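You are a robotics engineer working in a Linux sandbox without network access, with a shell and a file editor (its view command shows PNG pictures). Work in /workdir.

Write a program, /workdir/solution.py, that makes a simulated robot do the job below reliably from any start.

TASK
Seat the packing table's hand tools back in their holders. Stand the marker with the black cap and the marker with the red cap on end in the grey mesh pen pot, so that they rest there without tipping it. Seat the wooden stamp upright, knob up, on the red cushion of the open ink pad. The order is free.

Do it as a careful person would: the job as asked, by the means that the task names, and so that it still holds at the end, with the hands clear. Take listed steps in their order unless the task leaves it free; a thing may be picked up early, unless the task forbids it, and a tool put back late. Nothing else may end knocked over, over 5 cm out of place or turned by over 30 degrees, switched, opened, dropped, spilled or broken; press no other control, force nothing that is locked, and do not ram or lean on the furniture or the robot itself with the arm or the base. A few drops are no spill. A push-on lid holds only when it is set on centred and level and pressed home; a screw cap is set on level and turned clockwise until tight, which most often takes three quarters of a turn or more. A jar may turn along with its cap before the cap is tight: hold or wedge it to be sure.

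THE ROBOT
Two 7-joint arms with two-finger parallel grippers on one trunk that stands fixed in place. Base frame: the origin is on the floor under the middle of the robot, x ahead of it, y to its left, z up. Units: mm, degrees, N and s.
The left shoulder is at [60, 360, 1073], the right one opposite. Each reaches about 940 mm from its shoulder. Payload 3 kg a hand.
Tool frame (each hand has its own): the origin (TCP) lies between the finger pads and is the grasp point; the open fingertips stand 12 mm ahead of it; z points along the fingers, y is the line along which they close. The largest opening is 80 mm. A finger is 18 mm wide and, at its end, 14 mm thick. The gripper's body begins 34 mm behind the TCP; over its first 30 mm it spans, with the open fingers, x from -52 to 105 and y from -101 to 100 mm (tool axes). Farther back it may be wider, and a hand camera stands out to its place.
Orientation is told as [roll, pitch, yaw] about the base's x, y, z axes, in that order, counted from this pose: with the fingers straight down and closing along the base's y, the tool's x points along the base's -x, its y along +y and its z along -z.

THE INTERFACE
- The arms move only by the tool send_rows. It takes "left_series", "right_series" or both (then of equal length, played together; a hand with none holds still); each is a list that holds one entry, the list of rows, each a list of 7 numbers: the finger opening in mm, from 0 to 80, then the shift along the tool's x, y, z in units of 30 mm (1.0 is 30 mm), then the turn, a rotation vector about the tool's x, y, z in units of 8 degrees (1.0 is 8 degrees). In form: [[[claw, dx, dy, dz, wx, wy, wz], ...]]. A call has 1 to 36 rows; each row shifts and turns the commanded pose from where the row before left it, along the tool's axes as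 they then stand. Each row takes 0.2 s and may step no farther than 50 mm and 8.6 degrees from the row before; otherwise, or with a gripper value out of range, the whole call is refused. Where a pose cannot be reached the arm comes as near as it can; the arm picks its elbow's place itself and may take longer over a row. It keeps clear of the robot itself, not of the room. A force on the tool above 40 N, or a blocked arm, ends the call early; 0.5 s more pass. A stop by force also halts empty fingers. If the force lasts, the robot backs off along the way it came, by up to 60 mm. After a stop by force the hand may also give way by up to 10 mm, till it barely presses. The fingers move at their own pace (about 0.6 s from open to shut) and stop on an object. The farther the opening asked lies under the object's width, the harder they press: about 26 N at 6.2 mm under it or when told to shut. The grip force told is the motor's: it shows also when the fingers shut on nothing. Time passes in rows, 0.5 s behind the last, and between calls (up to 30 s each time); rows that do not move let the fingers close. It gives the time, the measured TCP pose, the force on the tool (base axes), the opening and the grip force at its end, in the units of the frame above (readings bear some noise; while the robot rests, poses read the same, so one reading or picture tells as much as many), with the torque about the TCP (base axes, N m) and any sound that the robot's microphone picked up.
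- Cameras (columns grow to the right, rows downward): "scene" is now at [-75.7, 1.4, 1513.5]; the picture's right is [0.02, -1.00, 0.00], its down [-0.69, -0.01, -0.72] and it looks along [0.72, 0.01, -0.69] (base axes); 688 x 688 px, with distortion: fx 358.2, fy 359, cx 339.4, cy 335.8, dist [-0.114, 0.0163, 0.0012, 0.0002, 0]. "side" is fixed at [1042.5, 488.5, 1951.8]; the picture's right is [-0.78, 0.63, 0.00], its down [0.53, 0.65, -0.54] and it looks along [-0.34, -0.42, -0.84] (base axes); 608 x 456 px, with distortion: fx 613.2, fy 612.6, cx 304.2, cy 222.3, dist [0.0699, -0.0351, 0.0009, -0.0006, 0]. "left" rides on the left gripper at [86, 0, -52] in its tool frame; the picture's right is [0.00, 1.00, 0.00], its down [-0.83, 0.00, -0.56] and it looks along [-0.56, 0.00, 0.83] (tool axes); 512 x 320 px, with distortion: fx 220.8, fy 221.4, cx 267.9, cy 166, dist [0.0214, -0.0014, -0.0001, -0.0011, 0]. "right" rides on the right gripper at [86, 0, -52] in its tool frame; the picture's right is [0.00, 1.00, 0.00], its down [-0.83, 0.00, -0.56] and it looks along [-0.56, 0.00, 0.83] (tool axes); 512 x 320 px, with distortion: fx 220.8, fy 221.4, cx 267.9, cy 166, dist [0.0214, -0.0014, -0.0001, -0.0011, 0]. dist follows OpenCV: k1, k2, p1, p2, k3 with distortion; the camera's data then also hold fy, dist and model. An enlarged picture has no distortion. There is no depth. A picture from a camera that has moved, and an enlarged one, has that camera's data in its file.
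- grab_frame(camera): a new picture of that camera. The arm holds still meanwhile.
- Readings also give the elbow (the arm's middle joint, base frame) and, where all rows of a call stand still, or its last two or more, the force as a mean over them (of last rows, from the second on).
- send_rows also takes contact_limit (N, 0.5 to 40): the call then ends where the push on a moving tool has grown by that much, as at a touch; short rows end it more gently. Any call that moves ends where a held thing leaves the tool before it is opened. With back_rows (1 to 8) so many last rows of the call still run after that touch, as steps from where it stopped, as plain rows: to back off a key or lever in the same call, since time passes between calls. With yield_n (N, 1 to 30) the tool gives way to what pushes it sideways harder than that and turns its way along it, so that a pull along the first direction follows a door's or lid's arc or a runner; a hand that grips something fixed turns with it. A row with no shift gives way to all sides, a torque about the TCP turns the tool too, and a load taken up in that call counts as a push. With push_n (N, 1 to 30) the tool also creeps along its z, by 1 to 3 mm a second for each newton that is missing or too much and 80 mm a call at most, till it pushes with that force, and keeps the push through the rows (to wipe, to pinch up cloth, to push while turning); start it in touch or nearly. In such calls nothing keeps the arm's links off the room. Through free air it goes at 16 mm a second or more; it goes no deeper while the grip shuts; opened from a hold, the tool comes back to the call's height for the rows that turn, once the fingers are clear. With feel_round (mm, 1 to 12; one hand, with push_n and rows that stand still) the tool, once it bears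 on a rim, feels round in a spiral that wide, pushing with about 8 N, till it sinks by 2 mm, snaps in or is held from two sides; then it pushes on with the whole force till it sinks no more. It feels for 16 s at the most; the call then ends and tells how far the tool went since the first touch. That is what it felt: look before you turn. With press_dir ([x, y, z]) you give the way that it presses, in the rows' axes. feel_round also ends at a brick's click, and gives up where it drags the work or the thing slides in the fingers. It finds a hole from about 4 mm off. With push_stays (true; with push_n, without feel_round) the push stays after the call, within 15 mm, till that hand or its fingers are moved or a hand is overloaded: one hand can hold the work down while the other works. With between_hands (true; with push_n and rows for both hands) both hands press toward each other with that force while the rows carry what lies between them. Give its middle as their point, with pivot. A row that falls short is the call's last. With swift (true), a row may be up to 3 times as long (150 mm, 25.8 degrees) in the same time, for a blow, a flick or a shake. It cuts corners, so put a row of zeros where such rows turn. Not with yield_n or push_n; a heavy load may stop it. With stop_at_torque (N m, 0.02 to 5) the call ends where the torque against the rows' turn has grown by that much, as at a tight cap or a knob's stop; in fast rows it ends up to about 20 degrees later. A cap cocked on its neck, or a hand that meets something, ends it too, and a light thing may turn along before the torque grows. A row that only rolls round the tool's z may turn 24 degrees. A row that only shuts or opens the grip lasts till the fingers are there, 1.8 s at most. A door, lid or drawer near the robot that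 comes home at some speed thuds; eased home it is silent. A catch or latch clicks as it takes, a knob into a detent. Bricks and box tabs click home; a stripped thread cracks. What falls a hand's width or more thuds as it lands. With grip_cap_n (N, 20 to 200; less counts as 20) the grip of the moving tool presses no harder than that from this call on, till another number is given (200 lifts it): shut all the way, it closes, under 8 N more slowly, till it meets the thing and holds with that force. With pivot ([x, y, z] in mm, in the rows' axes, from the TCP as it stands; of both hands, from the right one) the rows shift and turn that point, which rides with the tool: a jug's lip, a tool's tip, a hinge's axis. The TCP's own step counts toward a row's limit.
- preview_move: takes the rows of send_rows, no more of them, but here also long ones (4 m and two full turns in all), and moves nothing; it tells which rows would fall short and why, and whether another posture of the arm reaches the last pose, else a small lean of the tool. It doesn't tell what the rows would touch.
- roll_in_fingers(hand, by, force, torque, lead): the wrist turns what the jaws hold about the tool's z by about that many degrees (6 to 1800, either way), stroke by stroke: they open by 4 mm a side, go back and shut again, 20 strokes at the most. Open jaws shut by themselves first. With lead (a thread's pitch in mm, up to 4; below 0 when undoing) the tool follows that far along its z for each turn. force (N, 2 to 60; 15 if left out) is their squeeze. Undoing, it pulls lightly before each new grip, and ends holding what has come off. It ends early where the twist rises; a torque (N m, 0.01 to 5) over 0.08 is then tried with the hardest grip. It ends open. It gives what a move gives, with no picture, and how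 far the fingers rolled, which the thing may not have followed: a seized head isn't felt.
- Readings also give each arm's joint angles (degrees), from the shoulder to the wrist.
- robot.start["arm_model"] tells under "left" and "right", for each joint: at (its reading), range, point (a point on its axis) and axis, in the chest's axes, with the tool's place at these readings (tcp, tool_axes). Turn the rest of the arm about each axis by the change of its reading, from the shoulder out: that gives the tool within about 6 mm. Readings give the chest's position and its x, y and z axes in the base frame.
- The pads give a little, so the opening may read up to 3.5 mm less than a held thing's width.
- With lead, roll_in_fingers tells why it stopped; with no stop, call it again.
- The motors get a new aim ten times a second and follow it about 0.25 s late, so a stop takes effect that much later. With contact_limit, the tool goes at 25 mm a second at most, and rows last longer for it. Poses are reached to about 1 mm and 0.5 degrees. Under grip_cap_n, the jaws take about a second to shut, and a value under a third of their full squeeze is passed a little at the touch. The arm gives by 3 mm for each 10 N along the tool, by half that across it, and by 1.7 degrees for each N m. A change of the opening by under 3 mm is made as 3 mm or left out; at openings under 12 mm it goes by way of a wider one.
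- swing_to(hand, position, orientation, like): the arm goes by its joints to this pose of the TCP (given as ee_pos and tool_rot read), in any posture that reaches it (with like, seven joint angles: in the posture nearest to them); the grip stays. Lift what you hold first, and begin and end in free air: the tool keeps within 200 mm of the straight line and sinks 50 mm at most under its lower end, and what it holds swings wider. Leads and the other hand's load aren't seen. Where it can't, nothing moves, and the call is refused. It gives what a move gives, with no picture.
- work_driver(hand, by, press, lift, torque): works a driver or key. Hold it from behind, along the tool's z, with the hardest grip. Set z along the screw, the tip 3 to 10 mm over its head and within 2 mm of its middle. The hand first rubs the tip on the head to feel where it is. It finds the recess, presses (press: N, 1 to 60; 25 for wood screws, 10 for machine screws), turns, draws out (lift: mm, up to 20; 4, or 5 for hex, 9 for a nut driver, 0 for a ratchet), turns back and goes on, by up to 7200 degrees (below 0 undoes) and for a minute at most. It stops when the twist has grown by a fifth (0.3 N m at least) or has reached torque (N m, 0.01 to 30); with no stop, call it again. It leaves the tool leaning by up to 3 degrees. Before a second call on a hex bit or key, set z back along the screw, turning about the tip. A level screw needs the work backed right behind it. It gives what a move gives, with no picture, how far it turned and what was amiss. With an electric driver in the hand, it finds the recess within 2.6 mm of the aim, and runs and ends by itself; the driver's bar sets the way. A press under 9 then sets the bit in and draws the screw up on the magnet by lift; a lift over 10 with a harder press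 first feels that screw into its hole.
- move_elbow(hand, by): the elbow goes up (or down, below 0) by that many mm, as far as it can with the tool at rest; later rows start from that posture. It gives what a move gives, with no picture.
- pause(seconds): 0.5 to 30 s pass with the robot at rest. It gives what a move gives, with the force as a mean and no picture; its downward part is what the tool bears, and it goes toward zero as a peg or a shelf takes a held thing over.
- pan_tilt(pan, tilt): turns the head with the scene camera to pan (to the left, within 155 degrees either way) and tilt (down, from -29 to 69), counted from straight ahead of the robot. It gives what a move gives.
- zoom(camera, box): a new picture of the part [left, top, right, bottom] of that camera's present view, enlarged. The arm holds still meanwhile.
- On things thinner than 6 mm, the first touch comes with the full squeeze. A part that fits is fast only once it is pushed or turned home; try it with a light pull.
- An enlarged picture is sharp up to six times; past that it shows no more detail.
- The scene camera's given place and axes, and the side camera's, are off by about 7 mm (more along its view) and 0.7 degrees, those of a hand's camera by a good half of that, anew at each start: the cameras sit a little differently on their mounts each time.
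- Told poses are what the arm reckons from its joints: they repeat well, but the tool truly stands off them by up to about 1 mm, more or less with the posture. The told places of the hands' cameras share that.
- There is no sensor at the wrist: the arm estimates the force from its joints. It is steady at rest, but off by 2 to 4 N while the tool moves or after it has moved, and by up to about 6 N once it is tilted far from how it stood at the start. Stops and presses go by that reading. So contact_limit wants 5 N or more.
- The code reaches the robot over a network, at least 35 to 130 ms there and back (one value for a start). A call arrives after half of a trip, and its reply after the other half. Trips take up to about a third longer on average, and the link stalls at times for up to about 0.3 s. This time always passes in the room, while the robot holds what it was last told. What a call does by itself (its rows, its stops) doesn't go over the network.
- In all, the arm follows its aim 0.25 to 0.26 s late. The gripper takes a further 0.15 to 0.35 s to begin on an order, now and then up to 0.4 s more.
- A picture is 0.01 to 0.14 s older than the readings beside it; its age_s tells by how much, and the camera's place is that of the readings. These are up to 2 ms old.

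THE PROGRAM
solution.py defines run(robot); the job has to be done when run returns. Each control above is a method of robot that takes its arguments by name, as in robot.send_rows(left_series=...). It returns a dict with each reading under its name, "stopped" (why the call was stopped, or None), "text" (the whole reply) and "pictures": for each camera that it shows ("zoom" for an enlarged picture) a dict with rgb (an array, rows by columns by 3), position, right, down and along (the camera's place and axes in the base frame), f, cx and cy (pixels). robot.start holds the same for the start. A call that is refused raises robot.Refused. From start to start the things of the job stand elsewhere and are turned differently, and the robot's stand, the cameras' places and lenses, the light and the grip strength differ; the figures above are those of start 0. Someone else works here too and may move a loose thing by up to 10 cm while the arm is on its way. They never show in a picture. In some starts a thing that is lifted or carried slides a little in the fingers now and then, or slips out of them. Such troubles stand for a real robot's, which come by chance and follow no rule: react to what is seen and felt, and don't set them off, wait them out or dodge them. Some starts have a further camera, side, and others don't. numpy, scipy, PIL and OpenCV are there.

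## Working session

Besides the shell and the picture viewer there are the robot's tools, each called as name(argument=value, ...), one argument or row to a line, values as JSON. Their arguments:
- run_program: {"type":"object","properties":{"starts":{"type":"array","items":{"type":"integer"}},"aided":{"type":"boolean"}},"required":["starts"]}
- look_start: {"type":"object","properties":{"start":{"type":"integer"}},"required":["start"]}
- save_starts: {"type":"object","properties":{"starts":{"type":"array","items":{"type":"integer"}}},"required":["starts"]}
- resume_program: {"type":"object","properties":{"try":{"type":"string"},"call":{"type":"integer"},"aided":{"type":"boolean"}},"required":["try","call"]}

Start 0 reads:
time_s: 0.0
left_ee_pos: [574.4, 165.8, 1057.0]
left_tool_rot: [0.0, 0.0, -0.1]
left_ft_force: [0.0, 0.0, 0.0]
left_ft_torque: [0.0, 0.0, 0.0]
left_gripper_width: 80.1
left_finger_force: 0.1
left_joint angles: [13.5, 1.2, 7.2, 119.2, -0.2, 59.6, 20.7]
left_elbow: [143.0, 329.0, 1387.0]
right_ee_pos: [561.7, -371.2, 1040.7]
right_tool_rot: [0.0, -0.1, -0.1]
right_ft_force: [0.0, 0.0, 0.0]
right_ft_torque: [0.0, 0.0, 0.0]
right_gripper_width: 80.1
right_finger_force: 0.1
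right_joint angles: [-2.0, -5.9, 0.8, 130.2, 0.1, 55.6, -1.3]
right_elbow: [110.1, -360.8, 1395.9]
chest position: [0.1, -0.2, 1073.1]
chest axes: [[1.0, -0.0002, 0.0], [0.0002, 1.0, 0.0], [0.0, 0.0, 1.0]]
head pan, tilt: [0.9, 43.6]
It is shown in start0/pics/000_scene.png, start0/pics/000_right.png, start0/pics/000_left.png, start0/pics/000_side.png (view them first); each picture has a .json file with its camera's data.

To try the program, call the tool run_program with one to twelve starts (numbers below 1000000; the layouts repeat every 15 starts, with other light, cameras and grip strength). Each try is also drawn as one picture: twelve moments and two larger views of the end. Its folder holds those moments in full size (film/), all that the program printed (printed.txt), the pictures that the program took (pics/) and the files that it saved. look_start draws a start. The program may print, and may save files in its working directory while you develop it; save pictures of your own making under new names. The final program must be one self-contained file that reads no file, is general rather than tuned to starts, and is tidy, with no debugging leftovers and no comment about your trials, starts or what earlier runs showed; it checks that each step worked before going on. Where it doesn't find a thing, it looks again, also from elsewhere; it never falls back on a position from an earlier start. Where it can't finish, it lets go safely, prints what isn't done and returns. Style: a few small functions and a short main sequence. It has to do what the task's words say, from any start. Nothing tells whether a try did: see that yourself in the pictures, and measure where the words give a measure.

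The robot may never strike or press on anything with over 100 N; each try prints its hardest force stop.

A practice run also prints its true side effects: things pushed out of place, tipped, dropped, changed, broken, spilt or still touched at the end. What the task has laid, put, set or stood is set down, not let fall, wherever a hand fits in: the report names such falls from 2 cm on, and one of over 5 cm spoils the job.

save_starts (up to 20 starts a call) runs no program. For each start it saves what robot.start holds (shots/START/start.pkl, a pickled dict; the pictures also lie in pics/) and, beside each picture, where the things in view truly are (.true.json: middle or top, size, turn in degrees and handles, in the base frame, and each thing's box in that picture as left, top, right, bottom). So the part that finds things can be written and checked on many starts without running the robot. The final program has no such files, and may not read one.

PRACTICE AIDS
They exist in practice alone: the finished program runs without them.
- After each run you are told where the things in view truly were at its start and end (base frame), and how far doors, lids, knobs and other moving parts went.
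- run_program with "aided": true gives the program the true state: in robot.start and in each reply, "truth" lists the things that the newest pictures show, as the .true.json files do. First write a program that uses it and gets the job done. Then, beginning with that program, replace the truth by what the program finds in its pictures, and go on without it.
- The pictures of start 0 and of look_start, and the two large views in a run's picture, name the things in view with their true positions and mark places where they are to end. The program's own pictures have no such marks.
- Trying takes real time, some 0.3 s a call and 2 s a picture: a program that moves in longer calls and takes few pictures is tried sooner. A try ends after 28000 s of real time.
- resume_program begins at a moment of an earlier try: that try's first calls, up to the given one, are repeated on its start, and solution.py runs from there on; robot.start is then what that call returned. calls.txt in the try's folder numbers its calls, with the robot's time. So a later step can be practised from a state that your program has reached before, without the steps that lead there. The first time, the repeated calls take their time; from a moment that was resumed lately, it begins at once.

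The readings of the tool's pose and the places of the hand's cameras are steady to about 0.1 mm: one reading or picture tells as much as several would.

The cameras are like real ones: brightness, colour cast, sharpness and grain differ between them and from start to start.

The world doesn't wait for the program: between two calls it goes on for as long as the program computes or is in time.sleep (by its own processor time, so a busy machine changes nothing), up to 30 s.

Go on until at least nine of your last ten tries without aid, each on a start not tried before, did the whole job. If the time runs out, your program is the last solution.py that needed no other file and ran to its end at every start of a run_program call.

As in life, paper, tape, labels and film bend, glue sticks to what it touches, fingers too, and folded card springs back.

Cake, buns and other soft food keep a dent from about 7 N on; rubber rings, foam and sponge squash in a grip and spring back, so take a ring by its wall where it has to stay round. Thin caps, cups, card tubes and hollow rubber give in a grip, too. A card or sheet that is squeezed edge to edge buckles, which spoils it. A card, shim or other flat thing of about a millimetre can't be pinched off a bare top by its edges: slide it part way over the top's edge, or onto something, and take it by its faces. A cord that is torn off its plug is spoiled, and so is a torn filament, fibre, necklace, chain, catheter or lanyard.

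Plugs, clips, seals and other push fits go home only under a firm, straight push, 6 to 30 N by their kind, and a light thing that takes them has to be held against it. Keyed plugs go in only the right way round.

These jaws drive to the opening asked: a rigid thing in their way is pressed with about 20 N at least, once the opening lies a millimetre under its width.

```bash
cd /workdir; ls -laR . | head -50; for f in start0/pics/*.json; do echo $f; cat $f; echo; done; nproc; free -g; python3 -V; pip list 2>/dev/null
```

```text
.:
total 16
drwxr-xr-x  4 agent agent 4096 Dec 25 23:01 .
drwxr-xr-x 22 root  root  4096 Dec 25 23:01 ..
drwxr-xr-x  2 agent agent 4096 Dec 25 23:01 pics
drwxr-xr-x  3 agent agent 4096 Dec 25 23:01 start0

./pics:
total 8
drwxr-xr-x 2 agent agent 4096 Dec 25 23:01 .
drwxr-xr-x 4 agent agent 4096 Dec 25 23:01 ..

./start0:
total 12
drwxr-xr-x 3 agent agent 4096 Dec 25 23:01 .
drwxr-xr-x 4 agent agent 4096 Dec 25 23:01 ..
drwxr-xr-x 2 agent agent 4096 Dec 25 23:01 pics

./start0/pics:
total 1440
drwxr-xr-x 2 agent agent   4096 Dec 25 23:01 .
drwxr-xr-x 3 agent agent   4096 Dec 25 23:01 ..
-rw-r--r-- 1 agent agent    271 Jan  1  1970 000_left.json
-rw-r--r-- 1 agent agent 209642 Jan  1  1970 000_left.png
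-rw-r--r-- 1 agent agent    276 Jan  1  1970 000_right.json
-rw-r--r-- 1 agent agent 211677 Jan  1  1970 000_right.png
-rw-r--r-- 1 agent agent    270 Jan  1  1970 000_scene.json
-rw-r--r-- 1 agent agent 606027 Jan  1  1970 000_scene.png
-rw-r--r-- 1 agent agent    274 Jan  1  1970 000_side.json
-rw-r--r-- 1 agent agent 415034 Jan  1  1970 000_side.png
start0/pics/000_left.json
{"position": [488.1, 166.1, 1108.1], "right": [0.0026, 1.0, 0.0], "down": [0.8267, -0.0022, 0.5627], "along": [0.5627, -0.0015, -0.8267], "f": 220.8, "cx": 267.9, "cy": 166.0, "fy": 221.4, "dist": [0.0214, -0.0014, -0.0001, -0.0011, 0], "model": "radial", "age_s": 0.044}
start0/pics/000_right.json
{"position": [474.9, -371.8, 1092.8], "right": [0.0018, 1.0, -0.0003], "down": [0.8256, -0.0013, 0.5643], "along": [0.5643, -0.0012, -0.8256], "f": 220.8, "cx": 267.9, "cy": 166.0, "fy": 221.4, "dist": [0.0214, -0.0014, -0.0001, -0.0011, 0], "model": "radial", "age_s": 0.047}
start0/pics/000_scene.json
{"position": [-75.7, 1.4, 1513.5], "right": [0.0155, -0.9999, 0.0], "down": [-0.689, -0.0107, -0.7247], "along": [0.7246, 0.0113, -0.6891], "f": 358.2, "cx": 339.4, "cy": 335.8, "fy": 359.0, "dist": [-0.114, 0.0163, 0.0012, 0.0002, 0], "model": "radial", "age_s": 0.044}
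start0/pics/000_side.json
{"position": [1042.5, 488.5, 1951.8], "right": [-0.7767, 0.6298, 0.0], "down": [0.5301, 0.6537, -0.54], "along": [-0.3401, -0.4194, -0.8416], "f": 613.2, "cx": 304.2, "cy": 222.3, "fy": 612.6, "dist": [0.0699, -0.0351, 0.0009, -0.0006, 0], "model": "radial", "age_s": 0.027}
2
               total        used        free      shared  buff/cache   available
Mem:               3           0           3           0           0           3
Swap:              0           0           0
Python 3.13.15
```

View /workdir/start0/pics/000_scene.png

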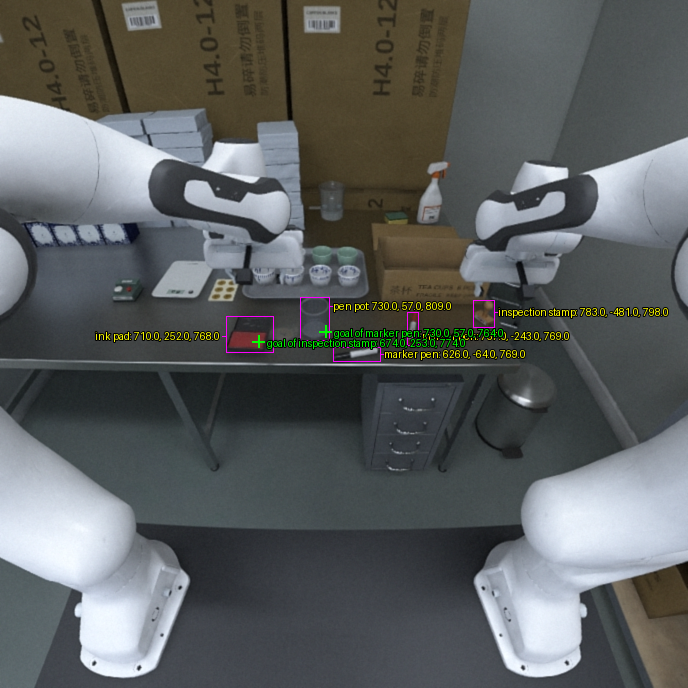

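View /workdir/start0/pics/000_right.png

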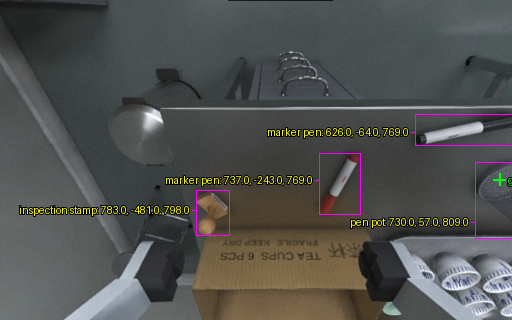

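View /workdir/start0/pics/000_left.png

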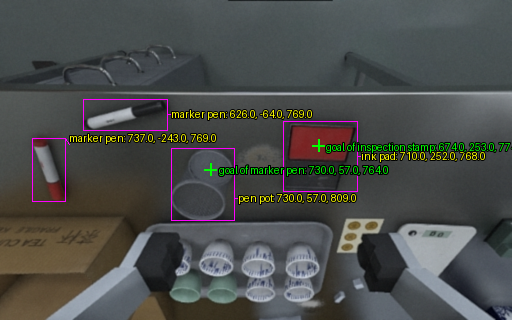

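View /workdir/start0/pics/000_side.png

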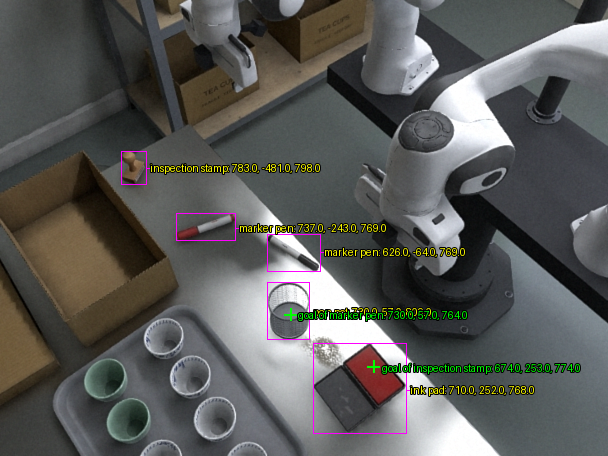

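save_starts(
  starts=[0,1,2,3,4,5,6,7,8,9,10,11,12,13,14,15,16,17,18,19],
)

```text
shots/0: start.pkl, pics/000_scene.true.json, pics/000_right.true.json, pics/000_left.true.json, pics/000_side.true.json
shots/1: start.pkl, pics/000_scene.true.json, pics/000_right.true.json, pics/000_left.true.json, pics/000_side.true.json
shots/2: start.pkl, pics/000_scene.true.json, pics/000_right.true.json, pics/000_left.true.json, pics/000_side.true.json
shots/3: start.pkl, pics/000_scene.true.json, pics/000_right.true.json, pics/000_left.true.json, pics/000_side.true.json
shots/4: start.pkl, pics/000_scene.true.json, pics/000_right.true.json, pics/000_left.true.json, pics/000_side.true.json
shots/5: start.pkl, pics/000_scene.true.json, pics/000_right.true.json, pics/000_left.true.json, pics/000_side.true.json
shots/6: start.pkl, pics/000_scene.true.json, pics/000_right.true.json, pics/000_left.true.json, pics/000_side.true.json
shots/7: start.pkl, pics/000_scene.true.json, pics/000_right.true.json, pics/000_left.true.json, pics/000_side.true.json
shots/8: start.pkl, pics/000_scene.true.json, pics/000_right.true.json, pics/000_left.true.json, pics/000_side.true.json
shots/9: start.pkl, pics/000_scene.true.json, pics/000_right.true.json, pics/000_left.true.json, pics/000_side.true.json
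shots/10: start.pkl, pics/000_scene.true.json, pics/000_right.true.json, pics/000_left.true.json, pics/000_side.true.json
shots/11: start.pkl, pics/000_scene.true.json, pics/000_right.true.json, pics/000_left.true.json, pics/000_side.true.json
shots/12: start.pkl, pics/000_scene.true.json, pics/000_right.true.json, pics/000_left.true.json, pics/000_side.true.json
shots/13: start.pkl, pics/000_scene.true.json, pics/000_right.true.json, pics/000_left.true.json, pics/000_side.true.json
shots/14: start.pkl, pics/000_scene.true.json, pics/000_right.true.json, pics/000_left.true.json, pics/000_side.true.json
shots/15: start.pkl, pics/000_scene.true.json, pics/000_right.true.json, pics/000_left.true.json, pics/000_side.true.json
shots/16: start.pkl, pics/000_scene.true.json, pics/000_right.true.json, pics/000_left.true.json, pics/000_side.true.json
shots/17: start.pkl, pics/000_scene.true.json, pics/000_right.true.json, pics/000_left.true.json, pics/000_side.true.json
shots/18: start.pkl, pics/000_scene.true.json, pics/000_right.true.json, pics/000_left.true.json, pics/000_side.true.json
shots/19: start.pkl, pics/000_scene.true.json, pics/000_right.true.json, pics/000_left.true.json, pics/000_side.true.json
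```

```bash
cd /workdir; ls shots/0 shots/0/pics; cat shots/0/pics/000_scene.true.json; echo; cat shots/0/pics/000_left.true.json; python3 -c "
import pickle
d=pickle.load(open('shots/0/start.pkl','rb'))
for k,v in d.items():
    if k=='pictures':
        for c,p in v.items(): print(c,{a:(b if a!='rgb' else b.shape) for a,b in p.items()})
    else: print(k,repr(v))
import cv2,scipy,numpy;print(cv2.__version__,scipy.__version__,numpy.__version__)
"
```

```text
shots/0:
pics
start.pkl

shots/0/pics:
000_left.json
000_left.png
000_left.true.json
000_right.json
000_right.png
000_right.true.json
000_scene.json
000_scene.png
000_scene.true.json
000_side.json
000_side.png
000_side.true.json
{"time_s": 0.0, "things": [{"name": "marker pen", "centre": [626.0, -64.0, 769.0], "size": [135.0, 20.0, 18.0], "yaw": 105.0, "tilt": 0, "foot_top_z": [760.0, 778.0], "box": [333, 347, 380, 361]}, {"name": "pen pot", "top": [730.0, 57.0, 764.0], "size": [55.0, 55.0], "yaw": -12.0}, {"name": "marker pen", "centre": [737.0, -243.0, 769.0], "size": [135.0, 20.0, 18.0], "yaw": -15.0, "tilt": 0, "foot_top_z": [760.0, 778.0], "box": [407, 312, 418, 345]}, {"name": "inspection stamp", "centre": [783.0, -481.0, 798.0], "size": [58.0, 32.0, 77.0], "yaw": -147.0, "tilt": 0, "foot_top_z": [760.0, 837.0], "box": [473, 300, 494, 327]}, {"name": "ink pad", "top": [674.0, 253.0, 774.0], "size": [96.0, 58.0], "yaw": -92.0}, {"name": "pen pot", "centre": [730.0, 57.0, 809.0], "size": [80.0, 80.0, 98.0], "yaw": -12.0, "tilt": 0, "foot_top_z": [760.0, 858.0], "box": [300, 297, 329, 340]}, {"name": "ink pad", "centre": [710.0, 252.0, 768.0], "size": [110.0, 144.0, 16.0], "yaw": -92.0, "tilt": 0, "foot_top_z": [760.0, 776.0], "box": [226, 316, 273, 352]}]}
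{"time_s": 0.0, "things": [{"name": "marker pen", "centre": [626.0, -64.0, 769.0], "size": [135.0, 20.0, 18.0], "yaw": 105.0, "tilt": 0, "foot_top_z": [760.0, 778.0], "box": [83, 99, 167, 130]}, {"name": "pen pot", "top": [730.0, 57.0, 764.0], "size": [55.0, 55.0], "yaw": -12.0}, {"name": "marker pen", "centre": [737.0, -243.0, 769.0], "size": [135.0, 20.0, 18.0], "yaw": -15.0, "tilt": 0, "foot_top_z": [760.0, 778.0], "box": [32, 138, 65, 201]}, {"name": "inspection stamp", "centre": [783.0, -481.0, 798.0], "size": [58.0, 32.0, 77.0], "yaw": -147.0, "tilt": 0, "foot_top_z": [760.0, 837.0]}, {"name": "ink pad", "top": [674.0, 253.0, 774.0], "size": [96.0, 58.0], "yaw": -92.0}, {"name": "pen pot", "centre": [730.0, 57.0, 809.0], "size": [80.0, 80.0, 98.0], "yaw": -12.0, "tilt": 0, "foot_top_z": [760.0, 858.0], "box": [171, 148, 234, 220]}, {"name": "ink pad", "centre": [710.0, 252.0, 768.0], "size": [110.0, 144.0, 16.0], "yaw": -92.0, "tilt": 0, "foot_top_z": [760.0, 776.0], "box": [283, 121, 357, 191]}]}stopped None
text 'time_s: 0.0\nleft_ee_pos: [574.4, 165.8, 1057.0]\nleft_tool_rot: [0.0, 0.0, -0.1]\nleft_ft_force: [0.0, 0.0, 0.0]\nleft_ft_torque: [0.0, 0.0, 0.0]\nleft_gripper_width: 80.1\nleft_finger_force: 0.1\nleft_joint angles: [13.5, 1.2, 7.2, 119.2, -0.2, 59.6, 20.7]\nleft_elbow: [143.0, 329.0, 1387.0]\nright_ee_pos: [561.7, -371.2, 1040.7]\nright_tool_rot: [0.0, -0.1, -0.1]\nright_ft_force: [0.0, 0.0, 0.0]\nright_ft_torque: [0.0, 0.0, 0.0]\nright_gripper_width: 80.1\nright_finger_force: 0.1\nright_joint angles: [-2.0, -5.9, 0.8, 130.2, 0.1, 55.6, -1.3]\nright_elbow: [110.1, -360.8, 1395.9]\nchest position: [0.1, -0.2, 1073.1]\nchest axes: [[1.0, -0.0002, 0.0], [0.0002, 1.0, 0.0], [0.0, 0.0, 1.0]]\nhead pan, tilt: [0.9, 43.6]'
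time_s 0.0
left_ee_pos [574.4, 165.8, 1057.0]
left_tool_rot [0.0, 0.0, -0.1]
left_ft_force [0.0, 0.0, 0.0]
left_ft_torque [0.0, 0.0, 0.0]
left_gripper_width 80.1
left_finger_force 0.1
left_joint angles [13.5, 1.2, 7.2, 119.2, -0.2, 59.6, 20.7]
left_elbow [143.0, 329.0, 1387.0]
right_ee_pos [561.7, -371.2, 1040.7]
right_tool_rot [0.0, -0.1, -0.1]
right_ft_force [0.0, 0.0, 0.0]
right_ft_torque [0.0, 0.0, 0.0]
right_gripper_width 80.1
right_finger_force 0.1
right_joint angles [-2.0, -5.9, 0.8, 130.2, 0.1, 55.6, -1.3]
right_elbow [110.1, -360.8, 1395.9]
chest position [0.1, -0.2, 1073.1]
chest axes [[1.0, -0.0002, 0.0], [0.0002, 1.0, 0.0], [0.0, 0.0, 1.0]]
head pan, tilt [0.9, 43.6]
scene {'position': array([-7.5700e+01,  1.4000e+00,  1.5135e+03]), 'right': array([ 0.0155, -0.9999,  0.    ]), 'down': array([-0.689 , -0.0107, -0.7247]), 'along': array([ 0.7246,  0.0113, -0.6891]), 'f': 358.2, 'cx': 339.4, 'cy': 335.8, 'fy': 359.0, 'dist': array([-0.114 ,  0.0163,  0.0012,  0.0002,  0.    ]), 'model': 'radial', 'age_s': 0.044, 'rgb': (688, 688, 3)}
right {'position': array([ 474.9, -371.8, 1092.8]), 'right': array([ 1.8e-03,  1.0e+00, -3.0e-04]), 'down': array([ 0.8256, -0.0013,  0.5643]), 'along': array([ 0.5643, -0.0012, -0.8256]), 'f': 220.8, 'cx': 267.9, 'cy': 166.0, 'fy': 221.4, 'dist': array([ 0.0214, -0.0014, -0.0001, -0.0011,  0.    ]), 'model': 'radial', 'age_s': 0.047, 'rgb': (320, 512, 3)}
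left {'position': array([ 488.1,  166.1, 1108.1]), 'right': array([0.0026, 1.    , 0.    ]), 'down': array([ 0.8267, -0.0022,  0.5627]), 'along': array([ 0.5627, -0.0015, -0.8267]), 'f': 220.8, 'cx': 267.9, 'cy': 166.0, 'fy': 221.4, 'dist': array([ 0.0214, -0.0014, -0.0001, -0.0011,  0.    ]), 'model': 'radial', 'age_s': 0.044, 'rgb': (320, 512, 3)}
side {'position': array([1042.5,  488.5, 1951.8]), 'right': array([-0.7767,  0.6298,  0.    ]), 'down': array([ 0.5301,  0.6537, -0.54  ]), 'along': array([-0.3401, -0.4194, -0.8416]), 'f': 613.2, 'cx': 304.2, 'cy': 222.3, 'fy': 612.6, 'dist': array([ 0.0699, -0.0351,  0.0009, -0.0006,  0.    ]), 'model': 'radial', 'age_s': 0.027, 'rgb': (456, 608, 3)}
arm_model {'left': {'at': [13.5, 1.17, 7.23, 119.22, -0.21, 59.64, 20.71], 'range': [[-164.0, 164.0], [-99.0, 99.0], [-164.0, 164.0], [6.0, 174.0], [-164.0, 164.0], [-33.0, 179.0], [-209.0, 119.0]], 'point': [[60.0, 360.0, 0.0], [60.0, 360.0, 0.0], [66.3, 358.5, 315.9], [143.4, 329.3, 314.3], [492.2, 197.0, 191.2], [492.2, 197.0, 191.2], [574.4, 165.8, 84.2]], 'axis': [[0.0, 0.0, -1.0], [0.2334, 0.9724, 0.0], [-0.0198, 0.0048, -0.9998], [0.3539, 0.9353, -0.0026], [-0.8064, 0.3065, 0.5057], [0.3556, 0.9346, 0.0005], [0.0001, -0.0006, 1.0]], 'slides': [False, False, False, False, False, False, False], 'tcp': [574.4, 165.8, -15.8], 'tool_axes': [[-1.0, 0.0021, 0.0001], [0.0021, 1.0, 0.0006], [-0.0001, 0.0006, -1.0]]}, 'right': {'at': [-2.05, -5.87, 0.76, 130.18, 0.13, 55.59, -1.29], 'range': [[-164.0, 164.0], [-99.0, 99.0], [-164.0, 164.0], [6.0, 174.0], [-164.0, 164.0], [-33.0, 179.0], [-209.0, 119.0]], 'point': [[60.0, -360.0, 0.0], [60.0, -360.0, 0.0], [27.7, -358.8, 314.3], [109.7, -360.7, 322.8], [473.3, -369.1, 174.5], [473.3, -369.1, 174.5], [561.5, -371.1, 67.6]], 'axis':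 [[0.0, 0.0, 1.0], [0.0358, 0.9994, 0.0], [-0.1022, 0.0037, 0.9948], [0.0225, 0.9997, -0.0014], [0.8258, -0.0193, -0.5637], [0.0237, 0.9997, 0.0005], [0.0017, 0.0004, -1.0]], 'slides': [False, False, False, False, False, False, False], 'tcp': [561.7, -371.1, -32.4], 'tool_axes': [[-1.0, 0.0012, -0.0017], [0.0012, 1.0, 0.0004], [0.0017, 0.0004, -1.0]]}}
4.12.0 1.16.1 2.3.5
```

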